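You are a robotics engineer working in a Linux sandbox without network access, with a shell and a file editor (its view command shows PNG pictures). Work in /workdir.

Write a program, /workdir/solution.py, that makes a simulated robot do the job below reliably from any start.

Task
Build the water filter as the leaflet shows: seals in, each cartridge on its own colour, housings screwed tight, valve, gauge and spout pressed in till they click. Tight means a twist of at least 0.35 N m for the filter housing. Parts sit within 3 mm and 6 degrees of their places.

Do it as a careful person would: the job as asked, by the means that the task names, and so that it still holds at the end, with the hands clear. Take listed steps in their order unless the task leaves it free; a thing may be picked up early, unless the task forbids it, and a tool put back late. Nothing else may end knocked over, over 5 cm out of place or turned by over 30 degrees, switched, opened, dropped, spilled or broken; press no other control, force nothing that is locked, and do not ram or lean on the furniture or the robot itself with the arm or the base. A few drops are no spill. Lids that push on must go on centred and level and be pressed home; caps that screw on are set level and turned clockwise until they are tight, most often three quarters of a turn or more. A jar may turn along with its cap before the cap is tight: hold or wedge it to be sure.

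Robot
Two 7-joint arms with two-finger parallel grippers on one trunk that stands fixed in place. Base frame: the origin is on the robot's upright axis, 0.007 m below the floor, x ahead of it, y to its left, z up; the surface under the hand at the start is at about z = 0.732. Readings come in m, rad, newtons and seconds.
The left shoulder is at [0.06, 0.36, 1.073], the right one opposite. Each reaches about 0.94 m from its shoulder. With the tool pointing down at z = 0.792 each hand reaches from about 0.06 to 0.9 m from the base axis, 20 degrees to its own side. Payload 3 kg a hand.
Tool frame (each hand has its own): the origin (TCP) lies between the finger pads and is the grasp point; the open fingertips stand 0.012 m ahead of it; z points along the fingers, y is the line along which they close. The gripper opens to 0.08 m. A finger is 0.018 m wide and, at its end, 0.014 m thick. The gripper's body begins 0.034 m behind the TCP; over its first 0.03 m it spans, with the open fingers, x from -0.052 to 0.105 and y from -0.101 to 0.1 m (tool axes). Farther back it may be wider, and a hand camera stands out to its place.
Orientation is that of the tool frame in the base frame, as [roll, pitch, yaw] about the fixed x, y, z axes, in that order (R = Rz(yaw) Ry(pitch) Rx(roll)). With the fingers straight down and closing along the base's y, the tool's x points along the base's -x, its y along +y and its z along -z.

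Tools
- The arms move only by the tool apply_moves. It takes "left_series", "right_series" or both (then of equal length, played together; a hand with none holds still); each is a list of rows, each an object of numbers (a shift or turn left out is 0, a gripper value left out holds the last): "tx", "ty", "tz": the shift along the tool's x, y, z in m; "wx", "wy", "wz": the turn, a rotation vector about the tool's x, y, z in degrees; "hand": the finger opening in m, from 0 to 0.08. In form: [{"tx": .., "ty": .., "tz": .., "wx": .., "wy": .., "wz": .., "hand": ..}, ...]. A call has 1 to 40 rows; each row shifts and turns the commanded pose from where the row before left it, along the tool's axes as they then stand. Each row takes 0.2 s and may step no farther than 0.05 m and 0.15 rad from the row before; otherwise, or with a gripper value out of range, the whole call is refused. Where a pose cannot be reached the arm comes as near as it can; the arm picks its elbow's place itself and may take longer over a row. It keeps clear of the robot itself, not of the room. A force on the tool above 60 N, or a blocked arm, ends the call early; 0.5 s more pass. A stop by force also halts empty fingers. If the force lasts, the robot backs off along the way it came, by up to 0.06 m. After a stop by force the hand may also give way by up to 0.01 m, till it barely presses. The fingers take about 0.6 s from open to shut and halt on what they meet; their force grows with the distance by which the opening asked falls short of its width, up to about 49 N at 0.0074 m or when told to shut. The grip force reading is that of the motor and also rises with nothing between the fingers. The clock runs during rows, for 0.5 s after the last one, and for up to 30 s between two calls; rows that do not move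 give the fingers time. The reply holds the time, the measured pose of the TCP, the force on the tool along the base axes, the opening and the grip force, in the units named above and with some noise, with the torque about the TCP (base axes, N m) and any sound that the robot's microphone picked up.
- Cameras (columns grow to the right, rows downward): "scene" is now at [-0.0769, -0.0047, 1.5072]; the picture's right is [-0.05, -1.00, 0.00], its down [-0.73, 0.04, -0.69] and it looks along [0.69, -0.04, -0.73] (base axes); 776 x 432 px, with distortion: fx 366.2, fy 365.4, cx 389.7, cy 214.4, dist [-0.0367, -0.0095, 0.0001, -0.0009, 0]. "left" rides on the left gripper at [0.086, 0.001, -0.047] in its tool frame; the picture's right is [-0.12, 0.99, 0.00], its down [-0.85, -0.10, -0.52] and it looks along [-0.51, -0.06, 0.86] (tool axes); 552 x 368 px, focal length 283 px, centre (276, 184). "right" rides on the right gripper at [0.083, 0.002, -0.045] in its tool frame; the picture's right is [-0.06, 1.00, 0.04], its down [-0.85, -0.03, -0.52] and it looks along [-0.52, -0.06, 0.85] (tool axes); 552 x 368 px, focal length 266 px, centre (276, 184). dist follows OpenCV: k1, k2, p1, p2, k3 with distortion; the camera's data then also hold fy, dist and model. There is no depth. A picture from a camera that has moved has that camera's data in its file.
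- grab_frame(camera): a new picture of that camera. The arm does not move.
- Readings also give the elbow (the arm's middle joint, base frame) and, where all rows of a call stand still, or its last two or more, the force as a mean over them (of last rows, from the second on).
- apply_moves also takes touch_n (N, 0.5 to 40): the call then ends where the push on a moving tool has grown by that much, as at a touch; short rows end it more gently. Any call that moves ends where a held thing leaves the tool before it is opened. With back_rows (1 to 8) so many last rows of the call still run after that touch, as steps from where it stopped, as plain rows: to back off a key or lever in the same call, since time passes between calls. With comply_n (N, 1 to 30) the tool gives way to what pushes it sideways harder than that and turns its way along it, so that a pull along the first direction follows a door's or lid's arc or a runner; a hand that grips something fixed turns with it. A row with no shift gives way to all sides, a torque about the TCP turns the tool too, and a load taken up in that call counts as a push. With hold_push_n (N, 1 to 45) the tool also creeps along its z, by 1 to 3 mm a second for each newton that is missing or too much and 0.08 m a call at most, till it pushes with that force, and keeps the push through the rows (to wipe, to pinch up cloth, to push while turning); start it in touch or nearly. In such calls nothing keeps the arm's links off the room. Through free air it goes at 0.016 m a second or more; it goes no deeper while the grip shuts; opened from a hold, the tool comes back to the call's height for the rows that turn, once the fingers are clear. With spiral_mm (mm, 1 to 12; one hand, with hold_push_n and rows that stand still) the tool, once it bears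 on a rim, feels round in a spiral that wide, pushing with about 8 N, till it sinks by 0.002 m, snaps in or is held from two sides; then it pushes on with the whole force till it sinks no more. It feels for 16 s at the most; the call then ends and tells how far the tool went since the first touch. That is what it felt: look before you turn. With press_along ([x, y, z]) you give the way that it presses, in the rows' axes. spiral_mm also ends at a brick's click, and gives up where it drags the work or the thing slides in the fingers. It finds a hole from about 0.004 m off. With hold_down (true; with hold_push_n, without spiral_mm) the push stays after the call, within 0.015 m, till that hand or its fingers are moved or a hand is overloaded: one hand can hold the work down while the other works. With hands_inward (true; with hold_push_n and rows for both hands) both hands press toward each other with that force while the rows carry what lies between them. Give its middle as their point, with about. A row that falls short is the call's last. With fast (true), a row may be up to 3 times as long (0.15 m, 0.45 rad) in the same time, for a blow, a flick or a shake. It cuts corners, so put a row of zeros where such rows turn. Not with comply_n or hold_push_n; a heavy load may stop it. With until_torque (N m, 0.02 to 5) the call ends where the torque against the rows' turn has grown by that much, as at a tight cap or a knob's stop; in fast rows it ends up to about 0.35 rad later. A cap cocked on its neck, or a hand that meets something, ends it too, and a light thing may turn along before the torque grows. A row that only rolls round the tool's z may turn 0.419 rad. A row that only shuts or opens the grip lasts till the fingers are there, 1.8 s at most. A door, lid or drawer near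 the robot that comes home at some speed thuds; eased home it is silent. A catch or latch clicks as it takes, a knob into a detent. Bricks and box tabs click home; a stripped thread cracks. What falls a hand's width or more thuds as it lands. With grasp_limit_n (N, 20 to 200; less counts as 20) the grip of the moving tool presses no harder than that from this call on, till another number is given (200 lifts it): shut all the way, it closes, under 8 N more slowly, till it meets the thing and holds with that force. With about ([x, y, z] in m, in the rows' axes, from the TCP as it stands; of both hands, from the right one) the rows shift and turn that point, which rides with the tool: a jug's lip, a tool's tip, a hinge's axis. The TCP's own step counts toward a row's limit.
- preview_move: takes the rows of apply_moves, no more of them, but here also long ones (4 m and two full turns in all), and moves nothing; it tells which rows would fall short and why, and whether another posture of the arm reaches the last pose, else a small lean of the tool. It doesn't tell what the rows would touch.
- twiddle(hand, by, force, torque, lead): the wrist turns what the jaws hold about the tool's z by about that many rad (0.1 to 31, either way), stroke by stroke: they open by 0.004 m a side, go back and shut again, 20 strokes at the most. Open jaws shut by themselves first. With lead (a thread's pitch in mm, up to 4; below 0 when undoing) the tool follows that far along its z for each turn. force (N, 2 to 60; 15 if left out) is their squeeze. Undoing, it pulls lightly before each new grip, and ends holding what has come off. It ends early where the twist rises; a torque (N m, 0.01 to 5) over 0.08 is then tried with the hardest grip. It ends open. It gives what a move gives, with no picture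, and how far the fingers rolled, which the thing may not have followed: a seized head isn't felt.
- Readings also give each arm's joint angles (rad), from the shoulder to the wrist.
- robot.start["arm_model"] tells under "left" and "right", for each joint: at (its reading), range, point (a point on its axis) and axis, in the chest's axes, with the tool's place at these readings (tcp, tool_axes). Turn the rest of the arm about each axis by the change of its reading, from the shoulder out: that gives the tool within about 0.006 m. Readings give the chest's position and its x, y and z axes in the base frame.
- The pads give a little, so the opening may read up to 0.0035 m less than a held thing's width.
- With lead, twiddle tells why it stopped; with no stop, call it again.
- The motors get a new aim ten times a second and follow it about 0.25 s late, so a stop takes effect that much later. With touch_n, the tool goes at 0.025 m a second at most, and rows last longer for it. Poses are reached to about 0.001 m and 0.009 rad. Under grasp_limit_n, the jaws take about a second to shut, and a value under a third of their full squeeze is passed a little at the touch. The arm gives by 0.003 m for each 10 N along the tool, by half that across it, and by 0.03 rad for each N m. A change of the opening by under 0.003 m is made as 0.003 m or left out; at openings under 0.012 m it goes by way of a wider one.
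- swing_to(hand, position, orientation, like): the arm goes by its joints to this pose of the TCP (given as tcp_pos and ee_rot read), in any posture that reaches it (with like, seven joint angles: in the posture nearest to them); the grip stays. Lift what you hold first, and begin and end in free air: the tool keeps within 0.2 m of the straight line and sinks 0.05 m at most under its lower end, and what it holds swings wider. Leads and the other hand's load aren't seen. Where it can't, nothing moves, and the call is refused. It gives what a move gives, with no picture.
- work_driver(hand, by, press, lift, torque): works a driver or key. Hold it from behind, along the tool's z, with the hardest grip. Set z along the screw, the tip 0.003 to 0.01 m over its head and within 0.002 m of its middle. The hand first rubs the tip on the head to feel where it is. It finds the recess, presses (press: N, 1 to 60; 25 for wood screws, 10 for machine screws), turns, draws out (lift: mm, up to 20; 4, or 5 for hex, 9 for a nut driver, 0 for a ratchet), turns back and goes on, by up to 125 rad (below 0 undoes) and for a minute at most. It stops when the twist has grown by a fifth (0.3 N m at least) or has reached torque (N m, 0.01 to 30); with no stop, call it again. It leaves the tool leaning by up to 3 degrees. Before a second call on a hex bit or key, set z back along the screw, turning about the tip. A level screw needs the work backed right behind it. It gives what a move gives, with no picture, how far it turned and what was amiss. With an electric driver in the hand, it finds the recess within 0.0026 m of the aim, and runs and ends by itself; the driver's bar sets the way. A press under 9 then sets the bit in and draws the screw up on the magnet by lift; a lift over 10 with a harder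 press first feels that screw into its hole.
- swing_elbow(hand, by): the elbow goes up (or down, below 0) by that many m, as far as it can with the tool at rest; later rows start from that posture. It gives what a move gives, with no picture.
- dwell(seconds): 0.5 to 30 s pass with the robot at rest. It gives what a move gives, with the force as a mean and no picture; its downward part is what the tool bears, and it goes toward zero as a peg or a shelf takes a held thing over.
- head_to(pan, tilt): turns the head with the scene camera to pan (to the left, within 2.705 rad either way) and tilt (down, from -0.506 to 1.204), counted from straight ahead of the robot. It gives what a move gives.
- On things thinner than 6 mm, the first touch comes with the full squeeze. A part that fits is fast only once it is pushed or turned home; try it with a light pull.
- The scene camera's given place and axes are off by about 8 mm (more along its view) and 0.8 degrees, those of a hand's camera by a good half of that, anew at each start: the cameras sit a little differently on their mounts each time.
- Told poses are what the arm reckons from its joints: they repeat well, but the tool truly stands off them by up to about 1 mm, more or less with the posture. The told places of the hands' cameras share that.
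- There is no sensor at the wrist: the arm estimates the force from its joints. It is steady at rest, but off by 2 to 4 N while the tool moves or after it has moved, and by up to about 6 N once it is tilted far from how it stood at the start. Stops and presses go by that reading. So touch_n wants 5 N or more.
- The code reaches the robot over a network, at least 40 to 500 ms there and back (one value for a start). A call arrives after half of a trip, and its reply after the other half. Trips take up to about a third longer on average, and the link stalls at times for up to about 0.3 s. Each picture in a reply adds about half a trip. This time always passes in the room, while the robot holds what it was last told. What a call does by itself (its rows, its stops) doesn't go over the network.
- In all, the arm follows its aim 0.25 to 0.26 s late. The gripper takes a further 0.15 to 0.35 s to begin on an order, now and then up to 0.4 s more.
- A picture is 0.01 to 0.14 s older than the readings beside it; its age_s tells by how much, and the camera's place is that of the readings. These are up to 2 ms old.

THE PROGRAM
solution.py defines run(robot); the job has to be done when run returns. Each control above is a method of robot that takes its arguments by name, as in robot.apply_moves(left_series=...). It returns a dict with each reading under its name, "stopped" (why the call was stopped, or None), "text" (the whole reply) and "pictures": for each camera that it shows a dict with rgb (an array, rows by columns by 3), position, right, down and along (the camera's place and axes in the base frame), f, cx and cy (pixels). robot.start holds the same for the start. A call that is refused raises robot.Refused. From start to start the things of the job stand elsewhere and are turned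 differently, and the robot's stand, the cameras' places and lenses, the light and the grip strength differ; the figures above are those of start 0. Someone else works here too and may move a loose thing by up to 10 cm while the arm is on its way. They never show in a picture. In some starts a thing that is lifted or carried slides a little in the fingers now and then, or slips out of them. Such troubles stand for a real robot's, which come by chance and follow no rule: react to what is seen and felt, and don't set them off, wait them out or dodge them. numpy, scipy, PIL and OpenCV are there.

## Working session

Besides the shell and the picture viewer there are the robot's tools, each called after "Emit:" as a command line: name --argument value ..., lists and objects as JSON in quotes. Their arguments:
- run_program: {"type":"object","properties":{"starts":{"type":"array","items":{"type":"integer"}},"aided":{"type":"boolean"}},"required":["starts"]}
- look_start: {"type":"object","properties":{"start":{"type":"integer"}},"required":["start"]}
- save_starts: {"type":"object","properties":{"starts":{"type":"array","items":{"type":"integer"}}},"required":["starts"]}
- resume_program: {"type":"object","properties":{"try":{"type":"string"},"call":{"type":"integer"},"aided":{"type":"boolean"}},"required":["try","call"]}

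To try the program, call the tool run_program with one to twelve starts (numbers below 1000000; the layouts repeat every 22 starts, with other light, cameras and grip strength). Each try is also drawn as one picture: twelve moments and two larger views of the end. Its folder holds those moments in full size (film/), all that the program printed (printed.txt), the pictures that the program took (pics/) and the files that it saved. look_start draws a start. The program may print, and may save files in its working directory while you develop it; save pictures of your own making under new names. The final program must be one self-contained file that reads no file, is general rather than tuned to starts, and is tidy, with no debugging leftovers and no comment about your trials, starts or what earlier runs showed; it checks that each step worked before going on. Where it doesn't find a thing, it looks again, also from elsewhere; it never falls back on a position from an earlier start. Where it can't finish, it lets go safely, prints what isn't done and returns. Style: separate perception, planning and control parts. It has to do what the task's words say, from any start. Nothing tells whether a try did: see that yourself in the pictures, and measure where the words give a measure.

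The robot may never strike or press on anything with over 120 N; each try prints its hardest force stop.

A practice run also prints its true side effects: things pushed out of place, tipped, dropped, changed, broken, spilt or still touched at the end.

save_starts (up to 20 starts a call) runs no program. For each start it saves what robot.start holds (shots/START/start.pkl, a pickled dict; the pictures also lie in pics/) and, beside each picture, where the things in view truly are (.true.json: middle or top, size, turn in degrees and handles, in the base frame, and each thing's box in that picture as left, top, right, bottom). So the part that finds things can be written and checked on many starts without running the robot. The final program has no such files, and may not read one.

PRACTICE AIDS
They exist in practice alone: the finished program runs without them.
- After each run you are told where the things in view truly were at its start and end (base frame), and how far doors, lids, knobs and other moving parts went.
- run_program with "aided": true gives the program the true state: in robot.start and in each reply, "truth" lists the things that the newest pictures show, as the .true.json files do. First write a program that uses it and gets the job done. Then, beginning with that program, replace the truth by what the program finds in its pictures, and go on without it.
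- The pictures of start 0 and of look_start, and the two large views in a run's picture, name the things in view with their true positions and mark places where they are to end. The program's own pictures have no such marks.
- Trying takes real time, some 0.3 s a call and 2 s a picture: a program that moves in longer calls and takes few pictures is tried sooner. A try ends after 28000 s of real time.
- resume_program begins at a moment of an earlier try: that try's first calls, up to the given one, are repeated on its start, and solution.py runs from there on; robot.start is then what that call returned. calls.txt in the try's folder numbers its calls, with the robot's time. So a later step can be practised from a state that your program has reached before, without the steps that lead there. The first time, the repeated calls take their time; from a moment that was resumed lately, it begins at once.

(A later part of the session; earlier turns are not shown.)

```bash
cd /workdir && cat src/g_views.py src/h_search.py
```

```text
# ======================================================================================
# Perception
# ======================================================================================

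OPPONENT = np.array([[0.2, 0.2, 0.2], [0.9, -0.9, 0], [-0.45, -0.45, 0.9]], np.float32)


def ramp(values, low, high):
    return np.clip((values - low) / (high - low), 0, 1)


def sample(image, pixels):
    """An image's values at pixel positions; zero outside it."""
    pixels = pixels.astype(np.float32)
    return cv2.remap(image, pixels[..., 0], pixels[..., 1], cv2.INTER_LINEAR)


def backdrop(light, plain):
    """The table's brightness across a picture, followed smoothly from its usual value over the plain pixels."""
    values, level = light[::6, ::6], 0.0
    for tolerance, blur in ((0.4, 40), (0.25, 20), (0.15, 10)):
        weight = (plain[::6, ::6] * np.exp(-((values - level) / tolerance) ** 2)).astype(np.float32)
        level = level + ndimage.gaussian_filter(weight * (values - level), blur) / (ndimage.gaussian_filter(weight, blur) + 0.04)
    return cv2.resize(level, light.shape[::-1])


def camera_pose(picture):
    return pose_from_axes(picture["position"], [picture["right"], picture["down"], picture["along"]])


@dataclass(eq=False)
class Camera:
    """A hand's camera: its told pose on the tool, its true pose in the told one, and the table's colour as it sees it."""
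    mount: np.ndarray
    pose: np.ndarray = field(default_factory=lambda: np.eye(4))
    grey: np.ndarray = None


class View:
    """A picture with its camera's geometry and the parts of it that the robot covers."""

    def __init__(self, picture, camera, balls):
        self.rgb, self.camera, self.balls, self.told = picture["rgb"], camera, balls, camera_pose(picture)
        self.focal, self.centre = picture["f"], np.array([picture["cx"], picture["cy"]]) - 0.5
        self.lens = np.array([[self.focal, 0, self.centre[0]], [0, self.focal, self.centre[1]], [0, 0, 1]])

    @property
    def pose(self):
        return self.told @ self.camera.pose

    def project(self, points):
        """Pixel positions and depths."""
        local = apply(inverse(self.pose), points)
        depth = np.maximum(local[..., 2], 1e-4)
        return self.focal * local[..., :2] / depth[..., None] + self.centre, depth

    @cached_property
    def cover(self):
        """The depth at which the robot blocks each pixel."""
        cover = np.full(self.rgb.shape[:2], 9.0, np.float32)
        pixels, depths = self.project(self.balls[:, :3])
        for index in np.argsort(-depths):
            if depths[index] > max(1.3 * self.balls[index, 3], 0.03):
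                slant = np.hypot(1, norm(pixels[index] - self.centre) / self.focal)
                radius = self.focal * (self.balls[index, 3] + 3 * MM) / depths[index] * min(slant, 1.4)
                cv2.circle(cover, tuple(int(value) for value in pixels[index]), int(radius), float(depths[index]), -1)
        cover[:3], cover[-3:], cover[:, :3], cover[:, -3:] = 0, 0, 0, 0
        return cover

    def shows(self, points):
        """Tells for each point whether it lies in the picture, with nothing of the robot before it."""
        pixels, depth = self.project(points)
        column, line = np.moveaxis(np.clip(pixels.round(), 0, np.array(self.cover.shape[::-1]) - 1).astype(int), -1, 0)
        return self.cover[line, column] > depth

    @cached_property
    def balanced(self):
        """The picture scaled so that the table is about 1 in each channel."""
        return cv2.GaussianBlur((self.rgb / self.camera.grey).astype(np.float32), (0, 0), 0.7)

    @cached_property
    def tone(self):
        return self.balanced @ OPPONENT.T

    @cached_property
    def colours(self):
        """For each colour, how much each pixel looks like it."""
        red, green, blue = np.moveaxis(np.log(self.balanced + 0.08), -1, 0)
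        warm, cool, light = red - green, blue - green, np.log(self.balanced.mean(-1) + 0.02)
        chroma = np.hypot(warm, cool)
        reddish = ramp(np.minimum(warm, warm + cool), 0.2, 0.55)
        rough = cv2.morphologyEx(light, cv2.MORPH_GRADIENT, np.ones((3, 3)))
        light = light - backdrop(light, (chroma < 0.08) & (rough < 0.12))
        white = ramp(chroma, 0.3, 0.15) * ramp(light, 0.03, 0.55)
        return {"table": ramp(chroma, 0.16, 0.08) * ramp(np.abs(light + 0.1), 0.5, 0.35) * ramp(rough, 0.25, 0.15),
                "white": white,
                "paper": cv2.morphologyEx(white, cv2.MORPH_CLOSE, np.ones((15, 15))),
                "black": ramp(chroma, 0.4, 0.2) * ramp(light, -0.08, -0.7),
                "blue": ramp(cool - warm, 0.25, 0.7),
                "clear": ramp(cool - warm, 0.03, 0.13),
                "red": reddish,
                "orange": ramp(warm - cool, 0.6, 1.0) * ramp(warm, 0.28, 0.4) * (1 - reddish),
                "wood": ramp(np.minimum(warm, -cool), 0.05, 0.16) * ramp(warm - cool, 1.1, 0.8),
                "brass": ramp(-cool, 0.1, 0.35) * ramp(warm, 0, 0.1),
                "metal": ramp(chroma, 0.3, 0.15) * ramp(rough, 0.15, 0.5)}

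    def flattened(self, image, grid, height):
        """An image of this view laid onto a level grid."""
        local = inverse(self.pose)[:3] @ np.array([[0, grid.step, grid.low[0]], [grid.step, 0, grid.low[1]], [0, 0, height], [0, 0, 1]])
        flat = cv2.warpPerspective(image, self.lens @ local, grid.shape[::-1], flags=cv2.INTER_LINEAR | cv2.WARP_INVERSE_MAP)
        lines, columns = np.ogrid[:grid.shape[0], :grid.shape[1]]
        flat[local[2, 0] * columns + local[2, 1] * lines + local[2, 2] < 0.02] = 0
        return flat

    def rays(self, columns, lines):
        """The rays through pixels, each as long as it takes to reach a depth of one."""
        local = np.stack([columns - self.centre[0], lines - self.centre[1], np.full(lines.shape, self.focal)], -1)
        return local.reshape(-1, 3) @ self.pose[:3, :3].T / self.focal

    def depths(self, things, stride=4):
        """The depth up to which each pixel may show something new: none before a thing that is white itself."""
        lines, columns = np.mgrid[:self.rgb.shape[0]:stride, :self.rgb.shape[1]:stride] + (stride - 1) / 2
        depth, colours = cast(things, place(self.pose), self.rays(columns, lines))
        depth = (np.minimum(depth, 9) * (TONES[colours].min(1) < 1.5)).reshape(lines.shape).astype(np.float32)
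        return np.minimum(cv2.resize(depth, self.cover.shape[::-1], interpolation=cv2.INTER_NEAREST), self.cover)

    def pixels_of(self, thing, others):
        """Evenly spread pixels at which the thing should show: their lines and columns, and the colours due there."""
        corners = self.project(apply(thing.pose, thing.kind.corners))[0]
        low, high = np.clip([corners.min(0), corners.max(0)], 0, self.cover.shape[::-1]).astype(int)
        stride = max(1, int(np.sqrt(np.prod(high - low) / 900)))
        lines, columns = np.mgrid[low[1]:high[1]:stride, low[0]:high[0]:stride].reshape(2, -1)
        eye, rays = place(self.pose), self.rays(columns, lines)
        depth, colours = cast([thing], eye, rays)
        shown = np.nonzero(depth < self.cover[lines, columns])[0]
        shown = shown[depth[shown] <= cast(others, eye, rays[shown])[0]]
        return lines[shown], columns[shown], colours[shown], stride ** 2


@dataclass
class Outline:
    """Points on a thing's visible edges, with their tangents, the colours on both sides and the edges' own colours."""
    points: np.ndarray
    tangents: np.ndarray
    sides: np.ndarray
    colours: np.ndarray

    def __getitem__(self, chosen):
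        return Outline(self.points[chosen], self.tangents[chosen], self.sides[chosen], self.colours[chosen])


def outline(thing, eye, step, others=()):
    pieces = [solid.contour(apply(inverse(thing.pose), eye), step) for solid in thing.kind.solids]
    points, tangents = map(np.vstack, zip(*pieces))
    points, tangents = apply(thing.pose, points), tangents @ thing.pose[:3, :3].T
    colours = np.repeat([COLOURS.index(solid.colour) for solid in thing.kind.solids], [len(piece[0]) for piece in pieces])
    rays = points - eye
    across = 0.35 * MM * unit(np.cross(tangents, rays))
    depth, sides = cast({thing, *others}, eye, np.vstack([rays + across, rays - across]))
    visible = depth.reshape(2, -1).max(0) > 1 - 1.2 * MM / norm(rays)
    return Outline(points, tangents, sides.reshape(2, -1).T, colours)[visible]


@dataclass
class Match:
    """An outline's points with the edges that a view shows near them."""
    view: View
    thing: Thing
    points: np.ndarray
    edges: np.ndarray
    normals: np.ndarray
    lengths: np.ndarray
    strengths: np.ndarray
    colours: np.ndarray

    def errors(self):
        """By how many pixels each point misses its edge, and how that changes when the point moves."""
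        pixels, depth = self.view.project(apply(self.thing.pose, self.points))
        outward = ((pixels - self.view.centre) * self.normals).sum(1)
        slopes = np.column_stack([self.view.focal * self.normals, -outward]) / depth[:, None]
        return ((pixels - self.edges) * self.normals).sum(1), slopes @ self.view.pose[:3, :3].T


def match(thing, view, reach, others):
    """Looks across a thing's outline, as far as the reach, for the edges that suit it best; None if it does not show."""
    eye = place(view.pose)
    scale = view.focal / norm(thing.middle - eye)
    if not view.shows(apply(thing.pose, thing.kind.balls[:, :3])).any():
        return None
    step = max(3.5 / scale, thing.kind.reach / 30)
    line = outline(thing, eye, step, others)
    line = line[view.shows(line.points)]
    if len(line.points) < 6:
        return None
    pixels, _ = view.project(line.points)
    along = view.project(line.points + step * line.tangents)[0] - pixels
    lengths, along = norm(along), unit(along)
    normals = along[:, ::-1] * (1, -1)
    window = np.clip(reach * scale, 1.5, 30)
    offsets = np.arange(-np.ceil(2 * window) - 2, np.ceil(2 * window) + 3) / 2
    strip = pixels[:, None] + offsets[:, None] * normals[:, None]
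    profile = sum(sample(view.tone, strip + side * along[:, None]) for side in (-1, 0, 1)) / 3
    change = profile[:, 2:] - profile[:, :-2]
    size = norm(change)
    expected = (TONES[line.sides[:, 0]] - TONES[line.sides[:, 1]]) @ OPPONENT.T
    suits = np.einsum("nsc,nc->ns", unit(change), unit(expected))
    suits = np.where(norm(expected)[:, None] > 0.1, 0.15 + 0.85 * ramp(suits, 0.0, 0.8), 0.8)
    strength = (np.tanh(size / (profile[:, 1:-1, 0] + 0.25) / 0.09) * suits)[:, 1:-1]
    peaks = (size[:, 1:-1] >= size[:, 2:]) & (size[:, 1:-1] >= size[:, :-2])
    best = (peaks * strength * np.exp(-(offsets[2:-2] / window) ** 2)).argmax(1)
    rows = np.arange(len(best))
    before, at, after = (size[rows, best + shift] for shift in range(3))
    offset = offsets[best + 2] + 0.5 * np.clip(0.5 * (before - after) / np.minimum(before - 2 * at + after, -1e-9), -1, 1)
    return Match(view, thing, apply(inverse(thing.pose), line.points), pixels + offset[:, None] * normals, normals, lengths,
                 (peaks * strength)[rows, best], line.colours)


class Unknown:
    """A thing or a camera whose pose is in doubt: by so much along and about the given axes."""

    def __init__(self, owner, shifts, turns, frame=None):
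        self.owner, self.first, self.change = owner, owner.pose, np.zeros(6)
        self.doubt = np.concatenate([np.broadcast_to(shifts, 3) * MM, np.broadcast_to(turns, 3) * DEG])
        self.frame = frame if frame is not None else np.eye(4) if isinstance(owner, Camera) else pose(owner.middle)

    def slopes(self, found, slopes):
        """How a match's errors change with this pose."""
        if self.owner is found.thing:
            frame, sign = self.frame @ pose(self.change[:3]), 1
        else:
            frame, sign = found.view.told, -(self.owner is found.view.camera)
        levers = apply(found.thing.pose, found.points) - place(frame)
        return sign * np.hstack([slopes @ frame[:3, :3], np.cross(levers, slopes) @ frame[:3, :3]])

    def move(self, step):
        self.change += step
        self.owner.pose = self.frame @ pose(self.change[:3], rotation(self.change[3:])) @ inverse(self.frame) @ self.first


def on_table(thing, shift=8.0, turn=10.0, height=0.7, tilt=0.5):
    return Unknown(thing, (shift, shift, height), (tilt, tilt, turn))


def fit(unknowns, views, others, reach=6 * MM):
    """Moves things and cameras till the things' outlines lie on the edges in the views."""
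    things = [unknown.owner for unknown in unknowns if isinstance(unknown.owner, Thing)]
    stiffness = np.concatenate([unknown.doubt for unknown in unknowns]) ** -2
    for window in np.geomspace(reach, 1.0 * MM, 3 + int(2 * np.log(reach / MM))):
        matches = list(filter(None, (match(thing, view, window, [*things, *others]) for thing in things for view in views)))
        if not matches:
            return
        errors, slopes, weights, widths = [], [], [], []
        for found in matches:
            error, slope = found.errors()
            errors.append(error)
            slopes.append(np.hstack([unknown.slopes(found, slope) for unknown in unknowns]))
            weights.append(found.strengths * found.lengths / (4 + found.lengths.sum() / 120))
            widths.append(np.full(len(error), 0.4 + 0.3 * window * found.view.focal / norm(found.thing.middle - place(found.view.pose))))
        errors, slopes, weights, widths = map(np.concatenate, (errors, slopes, weights, widths))
        change, step = np.concatenate([unknown.change for unknown in unknowns]), np.zeros(len(stiffness))
        for softness in (3, 2, 1.5, 1, 1, 1):
            weighted = slopes.T * (weights / (1 + ((errors + slopes @ step) / (softness * widths)) ** 2) ** 2)
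            step = -np.linalg.solve(weighted @ slopes + np.diag(stiffness), weighted @ errors + stiffness * change)
        for unknown, part in zip(unknowns, step.reshape(-1, 6)):
            unknown.move(part)


def support(thing, views, others):
    """The share of a thing's outline, colour by colour, that lies on edges in the views; less if little of it shows."""
    shown, met, extent = np.zeros(len(COLOURS)), np.zeros(len(COLOURS)), 0.0
    for found in filter(None, (match(thing, view, 1.5 * MM, others) for view in views)):
        scale = found.view.focal / norm(thing.middle - place(found.view.pose))
        close = np.exp(-0.5 * (found.errors()[0] / (0.6 + 0.2 * thing.kind.grain * scale)) ** 2)
        np.add.at(shown, found.colours, found.lengths)
        np.add.at(met, found.colours, found.lengths * found.strengths * close)
        extent += found.lengths.sum() / scale
    weights = np.sqrt(shown)
    return (weights * met / (shown + 3)).sum() / (weights.sum() + 1e-9) * np.tanh(extent / (3 * thing.kind.reach))


def likeness(thing, views, others):
    """How well the views show, colour by colour, the thing's colours where they are due."""
    shown, met = np.zeros((2, len(COLOURS)))
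    for view in views:
        lines, columns, colours, area = view.pixels_of(thing, others)
        for colour in set(colours):
            values = view.colours[COLOURS[colour]][lines, columns][colours == colour]
            shown[colour] += area * len(values)
            met[colour] += area * ramp(values, 0, 0.5).sum()
    weights = shown ** 0.3
    return np.exp((weights * np.log((met + 2) / (shown + 4) + 0.05)).sum() / (weights.sum() + 1e-9)) - 0.05


def credit(thing, views, others):
    """How far the views bear out that the thing is there: about 0.1 where it isn't and 0.6 where it is."""
    return support(thing, views, others) * likeness(thing, views, others)


PROBES = 32
DOUBTFUL, LIKELY, CERTAIN = 0.14, 0.25, 0.5


class Grid:
    """Square cells over a part of the table."""

    def __init__(self, low, high, step):
        self.low, self.step = np.array(low[:2]), step
        self.shape = tuple(int(count) + 1 for count in (np.array(high[:2]) - self.low) / step)

    def cells(self, points):
        cells = np.clip(np.round((points[..., :2] - self.low) / self.step), 0, np.array(self.shape) - 1).astype(int)
        return cells[..., 0], cells[..., 1]

    def points(self, height):
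        x, y = np.indices(self.shape) * self.step + self.low[:, None, None]
        return np.stack([x, y, np.full(self.shape, height)], -1)


def leaflet_probes():
    """Points on both sides of the foot and of the two flanks of a leaflet's board."""
    along, up = np.linspace(-0.19, 0.19, 16)[:, None] * EX, np.linspace(0.023, 0.207, 9)[:, None] * EZ
    return [("paper", 2.0, apply(BOARD, along + 0.023 * EZ), apply(BOARD, along) - 0.018 * EY)] + [
        ("paper", 1.0, apply(BOARD, up + side * 0.195 * EX), apply(BOARD, up + side * 0.225 * EX)) for side in (-1, 1)]


@cache
def probes(kind, rest):
    """For each colour of a resting thing: its weight, points within it and points just beside it."""
    if kind is LEAFLET:
        return leaflet_probes()
    frame, half = kind.rests[rest], kind.reach + 3 * kind.grain
    cells = Grid((-half, -half), (half, half), kind.grain / 3).points(0)
    tops, feet = (np.array([side - side * solid.first_hit(apply(inverse(frame), cells + side * EZ), -side * frame[2, :3])
                            for solid in kind.solids]) for side in (1, -1))
    uppermost = np.where(np.isfinite(tops.max(0)), tops.argmax(0), -1)
    groups = []
    for colour in sorted({solid.colour for solid in kind.solids}):
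        patch = np.isin(uppermost, [index for index, solid in enumerate(kind.solids) if solid.colour == colour])
        depth = ndimage.distance_transform_edt(patch)
        if depth.max() < 2:
            continue
        distance, nearest = ndimage.distance_transform_edt(~patch, return_indices=True)
        sets = []
        for zone in (depth >= min(depth.max(), 2), (distance >= 3) & (distance <= 5)):
            chosen = np.random.default_rng(0).permutation(np.argwhere(zone))[:PROBES].T
            owners = tuple(nearest[:, chosen[0], chosen[1]])
            top, foot = (heights[(uppermost[owners], *owners)] for heights in (tops, feet))
            shares = np.resize((0.95, 0.5, 0.95, 0.25), len(top))
            sets.append(cells[tuple(chosen)] + (foot + shares * (top - foot))[:, None] * EZ)
        groups.append((colour, patch.sum() ** 0.25, *sets))
    return groups


class Search:
    """Looks over a part of the table for resting things, by the colours that all views agree on."""

    def __init__(self, views, world, low, high):
        self.views, self.world, self.low, self.high = views, world, low, high
        self.depths = [view.depths(world.things) for view in views]

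    def layers(self, grid, colour, height, alone=False):
        """For each view, how much it shows a colour at each cell of a level grid and whether it shows the cell at all."""
        points = grid.points(height).astype(np.float32)
        for view, depths in zip(self.views, self.depths):
            flat = view.flattened(np.dstack([view.colours[colour], depths]), grid, height)
            ahead = points @ view.pose[:3, 2].astype(np.float32) - np.float32(place(view.pose) @ view.pose[:3, 2])
            yield flat[..., 0], flat[..., 1] > np.maximum(ahead - 0.006, 8 if alone else 0.01)

    def agreement(self, grid, colour, height):
        values, seen = map(np.array, zip(*self.layers(grid, colour, height)))
        count = seen.sum(0, dtype=np.float32)
        if colour == "table":
            value = (values * seen).max(0) * ramp(count, -0.5, min(len(self.views), 2))
        else:
            value = np.exp((np.log(values + 0.08) * seen).sum(0) / np.maximum(count, 1)) - 0.08
        trust = count / (count + 0.7)
        return np.dstack([value * trust, trust])

    def candidates(self, kind, rests):
        """The likeliest poses of a kind, among the given ways in which it may rest."""
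        grid, found = Grid(self.low, self.high, kind.grain), []
        rim, (lines, columns) = int(1.5 * kind.reach / grid.step) + 5, grid.shape

        @cache
        def layer(colour, level):
            return np.pad(self.agreement(grid, colour, self.world.table + 2 * grid.step * level), ((rim,), (rim,), (0,)))

        def mean(colour, points, yaw, unseen):
            total = np.zeros(grid.shape + (2,), np.float32)
            for line, column, level in np.round(points @ about(EZ, yaw).T / grid.step / (1, 1, 2) + (rim, rim, 0)).astype(int):
                total += layer(colour, level)[line:line + lines, column:column + columns]
            return (total[..., 0] + unseen * 0.15 * len(points)) / (total[..., 1] + 0.15 * len(points))

        on_top = ramp(mean("table", 1.4 * kind.reach * heading(circle(PROBES)), 0, 0), *((0, 0.25) if kind is LEAFLET else (0.2, 0.65)))
        for index in rests:
            rest = kind.rests[index]
            yaws = circle(1 if kind.round and abs(rest[2, 2]) > 0.99 else min(int(3 * kind.reach / grid.step), 72))
            groups = probes(kind, index)
            scores = np.array([sum(weight * np.log(np.maximum(mean(colour, inner, yaw, 0) - mean(colour, outer, yaw, 0.3), 0) + 0.1)
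                                   for colour, weight, inner, outer in groups) for yaw in yaws], np.float32)
            scores = (np.exp(scores / sum(group[1] for group in groups)) - 0.1) * on_top
            apart = int(0.6 * kind.reach / grid.step) | 1
            tops = ndimage.maximum_filter(scores, (len(yaws) // 4 | 1, apart, apart), mode=("wrap", "nearest", "nearest"))
            peaks = np.argwhere((scores == tops) & (scores > 0.06))
            for rank, peak in enumerate(sorted(map(tuple, peaks), key=lambda peak: -scores[peak])[:20]):
                frame = flat_pose(*(grid.low + grid.step * np.array(peak[1:])), self.world.table, yaws[peak[0]]) @ rest
                found.append((scores[peak] / (3 + rank + 2 * index), scores[peak], Thing(kind, frame)))
        return [guess[1:] for guess in sorted(found, key=lambda guess: -guess[0])]

    def best(self, guesses, tries=5, **doubt):
        """Fits the first guesses that stand clear of the known things, and gives the best with its credit."""
        known, best = self.world.things, (0.0, 0.0, None)
        for score, thing in itertools.islice((guess for guess in guesses if not any(map(guess[1].overlaps, known))), tries):
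            reach = min(0.2 * thing.kind.reach, 0.025)
            for share in (1, 0.5):
                fit([on_table(thing, 1.5 * reach / MM, **doubt)], self.views, known, share * reach)
            if not any(map(thing.overlaps, known)):
                trust = credit(thing, self.views, known)
                best = max(best, (trust * np.sqrt(score), trust, thing), key=lambda result: result[0])
            if best[1] > CERTAIN:
                break
        return best[1:]

    def find(self, kind, tries=5, **doubt):
        """The best supported thing of a kind that is not known yet, with its credit."""
        result = self.best(self.candidates(kind, range(min(kind.usual, len(kind.rests)))), tries, **doubt)
        if result[0] < LIKELY and len(kind.rests) > kind.usual:
            trust, thing = self.best(self.candidates(kind, range(kind.usual, len(kind.rests))), tries, **doubt)
            result = max(result, (0.6 * trust, thing), key=lambda found: found[0])
        return result

    def clutter(self):
        """Where something stands that has no model."""
        grid = Grid(self.low, self.high, 5 * MM)
        shares = []
        for colour in ("table", "paper"):
            values, seen = map(np.array, zip(*self.layers(grid, colour, self.world.table + 0.03, alone=True)))
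            shares.append(((values * seen).sum(0) + 0.2 * (colour == "table")) / (seen.sum(0) + 0.2))
        taken, points = shares[0] < 0.55, grid.points(self.world.table + 0.015)
        for thing in self.world.things:
            taken &= thing.kind.distance(apply(inverse(thing.pose), points)) > 0.014
        taken = ndimage.binary_opening(ndimage.binary_closing(taken, iterations=2), iterations=3)
        wide = ndimage.binary_opening(taken, iterations=13)
        tall = ndimage.binary_opening(taken & (shares[1] > 0.3), iterations=7)
        return Clutter(grid, {0.04: taken & ~wide, 0.14: tall})


class Clutter:
    """Upright blocks of given heights over cells of a grid."""

    def __init__(self, grid, blocks):
        self.grid = grid
        self.gaps = {height: ndimage.distance_transform_edt(~cells) * grid.step - 8 * MM
                     for height, cells in blocks.items() if cells.any()}

    def distance(self, points, height):
        cells = self.grid.cells(points)
        return np.min([np.maximum(gaps[cells], height - top) for top, gaps in self.gaps.items()] + [height], axis=0)
```

```bash
cd /workdir && cat src/m_planning.py src/t_rig.py; cat dev/x_survey.py dev/p4.py dev/vis.py dev/fake.py dev/load.py dev/build.py
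```

```text
# ======================================================================================
# Planning
# ======================================================================================

FAR = 0.05
FINGERS = 2 * len(FINGER_BALLS)
APPROACH = 0.06
LIFT = 0.07


class Failure(Exception):
    """A step could not be planned or did not work."""


@dataclass
class Limb:
    """One arm as it stands: its joints, its tool's pose, its opening and what it holds."""
    arm: Arm
    joints: np.ndarray
    tool: np.ndarray
    opening: float
    load: Thing = None
    grasp: Grasp = None

    def carried_balls(self, opening=None):
        """Balls of the hand and its load, in the tool's frame."""
        balls = hand_balls(self.opening if opening is None else opening)
        return balls if self.load is None else np.vstack([balls, carried(inverse(self.grasp.frame), self.load.kind.balls)])

    def balls(self, joints=None):
        tool, links = self.arm.shape(self.joints if joints is None else joints)
        return np.concatenate([carried(tool, self.carried_balls()), links], -2)


@dataclass
class Stop:
    """A short straight path of the tool, with a posture for each of its poses."""
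    hand: str
    tools: np.ndarray
    joints: np.ndarray
    cost: float


def crowding(room, least, ample):
    """The cost of having little room; infinite below the least."""
    return np.where(room < least, np.inf, 2.5 * np.clip((ample - room) / (ample - least), 0, 1) ** 2)


class Planner:
    """Finds postures and ways for the arms among the things of a world."""

    def __init__(self, world, limbs):
        self.world, self.limbs, self.random = world, limbs, np.random.default_rng(0)

    def rooms(self, balls, skip=()):
        """The free room round each ball, as far as it matters."""
        flat = balls.reshape(-1, 4)
        room = np.minimum(self.world.ground_distance(flat[:, :3]) - flat[:, 3] + 1.5 * MM, FAR)
        loads = [limb.load for limb in self.limbs.values()]
        for thing in self.world.things:
            if thing not in skip and thing not in loads:
                near = np.nonzero(norm(flat[:, :3] - thing.middle) - flat[:, 3] < thing.kind.reach + FAR)[0]
                if len(near):
                    distance = thing.kind.distance(apply(inverse(thing.pose), flat[near, :3]))
                    room[near] = np.minimum(room[near], distance - flat[near, 3])
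        return room.reshape(balls.shape[:-1])

    def hand_cost(self, tools, openings, skip=(), touched=()):
        """How tight it is for the hand along paths of poses (paths by poses); the fingers may meet what is touched."""
        balls = hand_balls(np.broadcast_to(openings, tools.shape[:-2]))
        balls = np.concatenate([apply(tools, balls[..., :3]), balls[..., 3:]], -1)
        fingers = self.rooms(balls[..., :FINGERS, :], (*skip, *touched)).min((-1, -2))
        palm = self.rooms(balls[..., FINGERS:, :], skip).min((-1, -2))
        return 0.6 * crowding(fingers, 2.2 * MM, 7 * MM) + crowding(palm, 4 * MM, 18 * MM)

    def arm_room(self, hand, joints):
        """The room that the links have from the things, and the hand from the robot's own body."""
        tool, links = self.limbs[hand].arm.shape(joints)
        front = carried(tool, np.vstack([CAMERA_BALLS, PALM_BALLS[:22:3]]))
        own = np.minimum(ball_gap(front, links[..., :-3, :]), ball_gap(np.concatenate([front, links[..., 6:, :]], -2), TRUNK_BALLS))
        return np.minimum(self.rooms(links).min(-1), own + 0.01)

    def stops(self, hand, paths, costs, avoid=None, haste=0.1):
        """The best postures along each path of poses (paths by poses), and the costs with theirs added."""
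        limb = self.limbs[hand]
        joints = np.full(paths.shape[:2] + (7,), np.nan)
        costs, live = np.array(costs, float), np.nonzero(np.isfinite(costs))[0]
        if not len(live):
            return joints, costs
        options = limb.arm.solve(paths[live].reshape(-1, 4, 4)).reshape(len(live), paths.shape[1], -1, 7)
        strain = limb.arm.strain(options).max(1) + haste * np.nan_to_num(limb.arm.travel(options[:, 0], limb.joints))
        strain[~(np.abs(np.diff(options, axis=1)).max((1, 3), initial=0) < 0.9)] = np.inf
        extra = np.full(len(live), np.inf)
        for _ in range(3):
            best = strain.argmin(1)
            rows = np.nonzero(strain[np.arange(len(live)), best] < extra)[0]
            if not len(rows):
                break
            chosen = options[rows, :, best[rows]]
            room = self.arm_room(hand, chosen).min(-1)
            if avoid is not None:
                room = np.minimum(room, ball_gap(limb.balls(chosen), avoid).min(-1) - 0.01)
            total = strain[rows, best[rows]] + crowding(room, 0.004, 0.04)
            better = total < extra[rows]
            extra[rows[better]], joints[live[rows[better]]] = total[better], chosen[better]
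            strain[rows] = np.where(limb.arm.travel(options[rows, 0], chosen[:, None, 0]) < 0.15, np.inf, strain[rows])
        costs[live] += extra
        return joints, costs

    def best_stop(self, hand, paths, costs, **options):
        joints, costs = self.stops(hand, paths, costs, **options)
        best = costs.argmin()
        return Stop(hand, paths[best], joints[best], costs[best]) if np.isfinite(costs[best]) else None

    # ---- ways between postures

    def posture_room(self, hand, joints):
        limb = self.limbs[hand]
        balls = limb.balls(joints)
        room = np.minimum(self.rooms(balls).min(-1), self.arm_room(hand, joints) + 0.015)
        return np.minimum(room, ball_gap(balls, self.limbs[other(hand)].balls()) - 0.01)

    def route(self, hand, goal):
        """Postures that lead to the goal, joined by straight lines in the joints' space; None if there is no way."""
        arm, start = self.limbs[hand].arm, self.limbs[hand].joints
        ends = np.array([start, goal])
        end_rooms = self.posture_room(hand, ends)

        def free(joints):
            allowed = end_rooms - 0.003 + 0.1 * arm.travel(joints[:, None], ends)
            return self.posture_room(hand, joints) >= np.minimum(allowed.min(1), 0.03)

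        def clear(a, b):
            shares = np.linspace(0, 1, int(arm.travel(a, b) / 0.012) + 3)[1:-1, None]
            return all(free(a + part * (b - a)).all() for part in (shares[2::5], shares) if len(part))

        if clear(start, goal):
            return [goal]
        for count in (30, 120):
            nodes = self.via_postures(arm, start, goal, count)
            nodes = np.vstack([ends, nodes[free(nodes)]])
            way = lazy_path(arm.travel(nodes[:, None], nodes) + 0.15, lambda i, j: clear(nodes[i], nodes[j]))
            if way:
                return list(nodes[way[1:]])
        return None

    def via_postures(self, arm, start, goal, count):
        """Postures worth passing through: raised ones near the straight way, and scattered ones."""
        line = start + np.linspace(0, 1, 5)[:, None] * (goal - start)
        raised = np.vstack([line - lift * np.eye(7)[1] for lift in (0.12, 0.3, 0.55)])
        tools = arm.tool(np.array([start, goal]))
        away = [np.array([shifted(tool, height * EZ) for height in (0.05, 0.12, 0.22)] + [backed(tool, 0.08)]) for tool in tools]
        options = [arm.solve(poses) for poses in away]
        near = [option[np.nan_to_num(arm.travel(option, end), nan=9).argmin()] for group, end in zip(options, (start, goal))
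                for option in group]
        loose = raised[self.random.integers(len(raised), size=count)]
        loose = loose + self.random.normal(size=(count, 7)) * (0.3, 0.2, 0.25, 0.3, 0.5, 0.4, 0.6)
        nodes = np.vstack([raised, near, loose])
        return nodes[np.isfinite(arm.strain(nodes))]

    def rest_posture(self, hand):
        """The arm drawn aside, out of the other's way and out of the head camera's view."""
        side = 1 if hand == "left" else -1
        tools = np.array([[pose((x, side * 0.5, self.world.table + 0.44)) @ turned(EZ, yaw) @ DOWN]
                          for x in (0.3, 0.36) for yaw in (-1.2, 0, 1.2)])
        return self.best_stop(hand, tools, np.repeat([0.0, 0.3], 3), haste=0.5).joints[0]

    # ---- places to look from

    def viewpoint(self, hand, points, mount, distance=0.22, elevation=55 * DEG, unlike=(), unrolled=()):
        """A posture from which the hand's camera sees the points.

        The view is unlike the given directions, and the picture's right is unlike the unrolled ones.
        """
        limb, target = self.limbs[hand], np.mean(points, axis=0)
        sides = np.array([np.cos(up) * heading(azimuth) + np.sin(up) * EZ
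                          for up in np.array([8, 22, 38, 54, 70]) * DEG for azimuth in circle(16)] + [EZ])
        ranges = distance * np.array([1, 1.25, 1.6, 2.1])
        sides, ranges = np.tile(sides, (len(ranges), 1)), np.repeat(ranges, len(sides))
        eyes = target + ranges[:, None] * sides
        busy = self.limbs[other(hand)].balls()
        seen = np.mean([self.world.visible(np.tile(point, (len(eyes), 1)), eyes, busy, slack=0.02) for point in points], axis=0)
        costs = 2.5 * np.log(ranges / distance) + 1.2 * (np.arcsin(sides[:, 2]) - elevation) ** 2 + 6 * (1 - seen)
        for side in unlike:
            costs += 2.5 * (sides @ unit(side)) ** 4
        rolls = turned(EZ, circle(8))
        for batch in np.array_split(np.argsort(costs), 5):
            tools = (pose(eyes[batch], axes_along(-sides[batch]))[:, None] @ rolls @ inverse(mount)).reshape(-1, 1, 4, 4)
            balls = carried(tools[:, 0], limb.carried_balls())
            room = np.minimum(self.rooms(balls).min(-1), ball_gap(balls, busy) - 0.02)
            total = np.repeat(costs[batch], len(rolls)) + crowding(room, 0.018, 0.045)
            for right in unrolled:
                total += 2.5 * np.maximum(tools[:, 0, :3, 1] @ right, 0) ** 2
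            stop = self.best_stop(hand, tools, total, avoid=busy, haste=0.8)
            if stop:
                return stop
        return None


def lazy_path(lengths, clear):
    """The shortest path from node 0 to node 1, asking as few edges as needed whether they are clear."""
    queue, done = [(lengths[0, 1], 0.0, [0])], set()
    for _ in range(400):
        while queue and queue[0][2][-1] in done:
            heapq.heappop(queue)
        if not queue:
            break
        _, length, way = heapq.heappop(queue)
        if len(way) > 1 and not clear(*way[-2:]):
            continue
        if way[-1] == 1:
            return way
        done.add(way[-1])
        for node in set(range(len(lengths))) - done:
            total = length + lengths[way[-1], node]
            heapq.heappush(queue, (total + lengths[node, 1] * (node != 1), total, way + [node]))
    return None


# ======================================================================================
# Control
# ======================================================================================

ROW_SHIFT, ROW_TURN, ROW_ROLL, CALL_ROWS = 0.045, 0.14, 0.41, 40


def plain(values):
    return [float(value) for value in values]


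def row(shift=(0, 0, 0), turn=(0, 0, 0)):
    return dict(zip(("tx", "ty", "tz", "wx", "wy", "wz"), plain([*shift, *np.degrees(turn)])))


def rows_between(start, end, step=ROW_SHIFT):
    distance, angle = gap(start, end)
    poses = blend(start, end, np.linspace(0, 1, int(max(distance / step, angle / ROW_TURN)) + 2))
    return [row(place(move), rotvec(move[:3, :3])) for move in inverse(poses[:-1]) @ poses[1:]]


class Rig:
    """The robot's controls in terms of poses; keeps the limbs up to date with every reply."""

    def __init__(self, robot):
        self.robot = robot
        self.limbs = {hand: Limb(Arm(robot.start, hand), None, None, 0.0) for hand in HANDS}
        self.note(robot.start)
        self.aims = {hand: limb.tool for hand, limb in self.limbs.items()}

    def note(self, reply):
        self.reply = reply
        for hand, limb in self.limbs.items():
            limb.joints, limb.opening = np.array(reply[f"{hand}_joint angles"]), reply[f"{hand}_width"]
            limb.tool = pose(reply[f"{hand}_tcp_pos"], Rotation.from_euler("xyz", reply[f"{hand}_ee_rot"]).as_matrix())
            if limb.load:
                limb.load.pose = limb.tool @ inverse(limb.grasp.frame)

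    def force(self, hand):
        return np.array(self.reply[f"{hand}_contact_force"])

    def torque(self, hand):
        return np.array(self.reply[f"{hand}_ft_torque"])

    def heard(self, *words):
        sounds = [line for line in self.reply["text"].lower().splitlines() if "heard" in line]
        return any(word in line for word in words for line in sounds)

    def call(self, name, **arguments):
        try:
            self.note(getattr(self.robot, name)(**arguments))
        except self.robot.Refused as refusal:
            raise Failure(f"{name} was refused: {refusal}") from None
        return self.reply["stopped"]

    def swing(self, hand, joints, tool=None):
        """Goes to a posture by the joints, in pieces short enough for the tool to keep to the planned way."""
        limb = self.limbs[hand]
        way = place(limb.arm.tool(limb.joints + np.linspace(0, 1, 9)[:, None] * (joints - limb.joints)))
        chord = unit(way[-1] - way[0])
        if norm(np.cross(way - way[0], chord)).max() > 0.12 or way[:, 2].min() < min(way[0, 2], way[-1, 2]) - 0.03:
            self.swing(hand, (limb.joints + joints) / 2)
            return self.swing(hand, joints, tool)
        tool = limb.arm.tool(joints) if tool is None else tool
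        stopped = self.call("swing_to", hand=hand, position=plain(place(tool)), like=plain(joints),
                            orientation=plain(Rotation.from_matrix(tool[:3, :3]).as_euler("xyz")))
        self.aims[hand] = limb.tool if stopped else tool
        if stopped:
            raise Failure(f"the {hand} arm was stopped on its way: {stopped}")

    def play(self, hand, rows, **options):
        """Runs rows and tells why they were stopped, if they were."""
        for first in range(0, len(rows), CALL_ROWS):
            if self.call("apply_moves", **{f"{hand}_series": rows[first:first + CALL_ROWS]}, **options):
                break
        return self.reply["stopped"]

    def line(self, hand, goal, step=ROW_SHIFT, **options):
        """Moves the tool straight to a pose and tells why it was stopped, if it was."""
        stopped = self.play(hand, rows_between(self.aims[hand], goal, step), **options)
        self.aims[hand] = self.limbs[hand].tool if stopped or "hold_push_n" in options else goal
        return stopped

    def grip(self, hand, opening, **options):
        self.play(hand, [{"hand": float(np.clip(opening, 0, MAX_OPENING))}], **options)
        return self.limbs[hand].opening

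    def picture(self, camera):
        return self.robot.grab_frame(camera=camera)["pictures"][camera]
import pickle,time
V=False
def run(robot):
    t0=time.time()
    rig=Rig(robot); w=World(.732); w.things.append(Thing(UNSEEN,pose(.732*EZ))); P=Planner(w,rig.limbs); out=[]; mounts={}; truth={}
    for h in HANDS:
        c=robot.start['pictures'][h]; mounts[h]=inverse(rig.limbs[h].tool)@pose_from_axes(c['position'],[c['right'],c['down'],c['along']])
        T=rig.aims[h]
        if T[2,3]<1.09: rig.line(h,shifted(T,(1.09-T[2,3])*EZ))
    def go(h,q):
        for v in P.route(h,q): rig.swing(h,v)
    def snap(c):
        r=robot.grab_frame(camera=c); out.append((c,r['pictures'][c],{h:(l.joints,l.tool,l.opening) for h,l in rig.limbs.items()}))
        for t in r.get('truth',[]): truth[(t['name'],tuple(np.round(t['centre'],2)))]=t
    park={}
    for h in HANDS:
        park[h]=P.rest_posture(h); go(h,park[h])
    snap('scene')
    for h,s in (('left',1),('right',-1)):
        for x,y in ((.45,.36),(.8,.36),(.8,.1),(.45,.1)):
            st=P.viewpoint(h,[[x,s*y-.04,.73]],mounts[h],.43,85*DEG); go(h,st.joints[0]); snap(h); V and print(h,place(st.tools[0]@mounts[h]),st.joints[0],st.cost)
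        go(h,park[h])
    start={k:v for k,v in robot.start.items() if k!='pictures'}
    pickle.dump(dict(start=start,views=out,truth=list(truth.values()),mounts=mounts),open('survey.pkl','wb'))
    print('real',round(time.time()-t0),'sim',rig.reply['t'])
from vis import *
ims=[]
for n in map(int,sys.argv[2:]):
    d,cams,views=survey(n); w=World(.727); t0=time.time()
    lo,hi=(.22,-.95),(1.2,.95)
    s,base=Search(views,w,lo,hi).find(BASE,2,height=12)
    for r in (15,5): fit([on_table(base,15,8,12,.2)]+[Unknown(cams[h],3,.3) for h in HANDS],views,[],r*MM)
    w.table=base.pose[2,3]; w.things.append(base); out=[]
    for kind in (LEAFLET,BLOCK,SEAL,SEAL,SEAL,REST,HOUSING,HOUSING,HOUSING,*CARTRIDGES.values(),VALVE,GAUGE,SPOUT,LEAFLET,LEAFLET):
        S=Search(views,w,*((lo,hi) if kind is LEAFLET else ((.25,-.72),(1.05,.65))))
        if kind is SPOUT: s,t=S.best([(1,Thing(SPOUT,w.all_of(BLOCK)[0].pose@turned(EZ,a)@SPOUT_IN_BLOCK)) for a in (0,np.pi)],tilt=3)
        else: s,t=S.find(kind)
        T=np.array([t['centre'] for t in truths(d,kind)]+[[9,9,9]])
        if t is None: continue
        out.append('%s %.2f:%.0f'%(kind.name[:2],s,min(999,1e3*norm(T-t.middle).min())))
        if kind is not LEAFLET or s>.28: w.things.append(t)
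    print(n,' '.join(out).replace('0.','.'),'t%.0f'%(time.time()-t0))
    w.clutter=Search(views,w,lo,hi).clutter(); g=w.clutter.grid
    acc=sum(v.flattened(np.dstack([v.balanced,v.cover*0+1])*(v.cover>1)[...,None],g,w.table+.03) for v in views); im=np.clip(acc[...,2::-1]/(acc[...,3:]+1e-3)*90,0,255).astype(np.uint8)
    im=cv2.resize(im,None,fx=1.4,fy=1.4)
    for (h,gp) in w.clutter.gaps.items():
        m=cv2.resize(gp,im.shape[1::-1])<0; im[m&~ndimage.binary_erosion(m)]=(0,255,255) if h<.1 else (0,0,255)
    for t in w.all_of(LEAFLET):
        c=(apply(t.pose,mm((-210,-96,0),(210,-96,0),(210,96,0),(0,50,0),(-210,96,0)))[:,:2]-g.low)/g.step*1.4; cv2.polylines(im,[c[:,::-1].astype(np.int32)],True,(0,255,0))
    ims.append(im[::-1,::-1])
sheet(ims,sys.argv[1],3)
from load import *
import time
def survey(n):
    d=pickle.load(open(f'/workdir/data/s{n}.pkl','rb')); arms={h:Arm(d['start'],h) for h in HANDS}
    cams={h:Camera(d['mounts'][h]) for h in HANDS}; views=[]
    for c,p,l in d['views'][1:]:
        L={h:Limb(arms[h],*l[h]) for h in HANDS}
        views.append(View(p,cams[c],np.vstack([carried(L[c].tool,finger_balls(L[c].opening)),L[other(c)].balls()])))
    G=Grid((.42,-.4),(.85,.35),.01).points(.73).reshape(-1,3)
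    for c in cams.values():
        px=[v.rgb[tuple(v.project(G[v.shows(G)])[0].astype(int).T[::-1])] for v in views if v.camera is c]; c.grey=np.median(np.vstack(px),0)
    return d,cams,views
def draw(v,things,sc=1,crop=None,others=None):
    im=cv2.resize(np.clip(v.rgb/v.camera.grey*95,0,255).astype(np.uint8)[...,::-1],None,fx=sc,fy=sc,interpolation=cv2.INTER_CUBIC)
    for t in things:
        l=outline(t,place(v.pose),max(.002,5/sc*norm(t.middle-place(v.pose))/v.focal),others or things); l=l[v.shows(l.points)]
        for p in (v.project(l.points)[0]+.5)*sc-.5:
            x,y=int(round(p[0])),int(round(p[1])); im[y:y+1+(sc>1),x:x+1+(sc>1)]=(0,255,0)
    if crop is not None:
        c=((v.project(crop[0])[0]+.5)*sc).astype(int); r=crop[1]; im=np.pad(im,((r,r),(r,r),(0,0))); c=np.clip(c,0,[552*sc-1,368*sc-1]).astype(int); im=im[c[1]:c[1]+2*r,c[0]:c[0]+2*r]
    return cv2.resize(im,(552*sc,368*sc)) if crop is None else im
def sheet(ims,f,nc=3):
    ims=list(ims)
    while len(ims)%nc: ims.append(ims[0]*0)
    cv2.imwrite(f,np.vstack([np.hstack(ims[i:i+nc]) for i in range(0,len(ims),nc)]))
NAMES={'base':BASE,'red seal':SEAL,'white sed':CARTRIDGES['white'],'black carb':CARTRIDGES['black'],'orange min':CARTRIDGES['orange'],'housing':HOUSING,'valve':VALVE,'gauge':GAUGE,'spout':SPOUT,'block':BLOCK,'rest':REST,'leaflet':LEAFLET}
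def truths(d,kind): return [t for t in d['truth'] for k,v in NAMES.items() if v is kind and k in t['name']]
"""kinematic stand-in for the robot"""
from load import *
class Fake:
    class Refused(Exception): pass
    def __init__(s,n):
        s.start=pickle.load(open(f'/workdir/shots/{n}/start.pkl','rb')); s.arms={h:Arm(s.start,h) for h in HANDS}
        s.q={h:np.array(s.start[h+'_joint angles']) for h in HANDS}; s.w={h:.08 for h in HANDS}; s.n=0
    def reply(s):
        r=dict(s.start); s.n+=1
        for h in HANDS:
            T=s.arms[h].tool(s.q[h]); r[h+'_tcp_pos']=place(T); r[h+'_ee_rot']=Rotation.from_matrix(T[:3,:3]).as_euler('xyz'); r[h+'_joint angles']=s.q[h]; r[h+'_width']=s.w[h]
        return r
    def swing_to(s,hand,position,orientation,like): s.q[hand]=np.array(like); return s.reply()
    def apply_moves(s,**kw):
        for h in HANDS:
            for r in kw.get(h+'_series',[]):
                a=s.arms[h]; T=a.tool(s.q[h])@pose([r.get(k,0) for k in('tx','ty','tz')],rotation(np.radians([r.get(k,0) for k in('wx','wy','wz')])))
                Q=a.solve(T[None])[0]; s.q[h]=Q[np.nanargmin(norm(Q-s.q[h]))]; s.w[h]=r.get('hand',s.w[h])
        return s.reply()
    def grab_frame(s,camera): return {'pictures':s.start['pictures']}
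import glob,sys,pickle,numpy as np
np.set_printoptions(precision=4,suppress=True,linewidth=170)
import os; NV=int(os.environ.get("NV",99))
for f in sorted(glob.glob('/workdir/src/[a-y]_*.py')): exec(compile(open(f).read(),f,'exec'),globals())
"""build.py [extra files]: concatenates src into solution.py, with dev extras at the end"""
import glob,sys
s=''.join(open(f).read() for f in sorted(glob.glob('/workdir/src/[a-z]_*.py')))
for f in sys.argv[1:]: s+='\n\n'+open(f).read()
open('/workdir/solution.py','w').write(s); compile(s,'solution.py','exec'); print(len(s.splitlines()),'lines')
```

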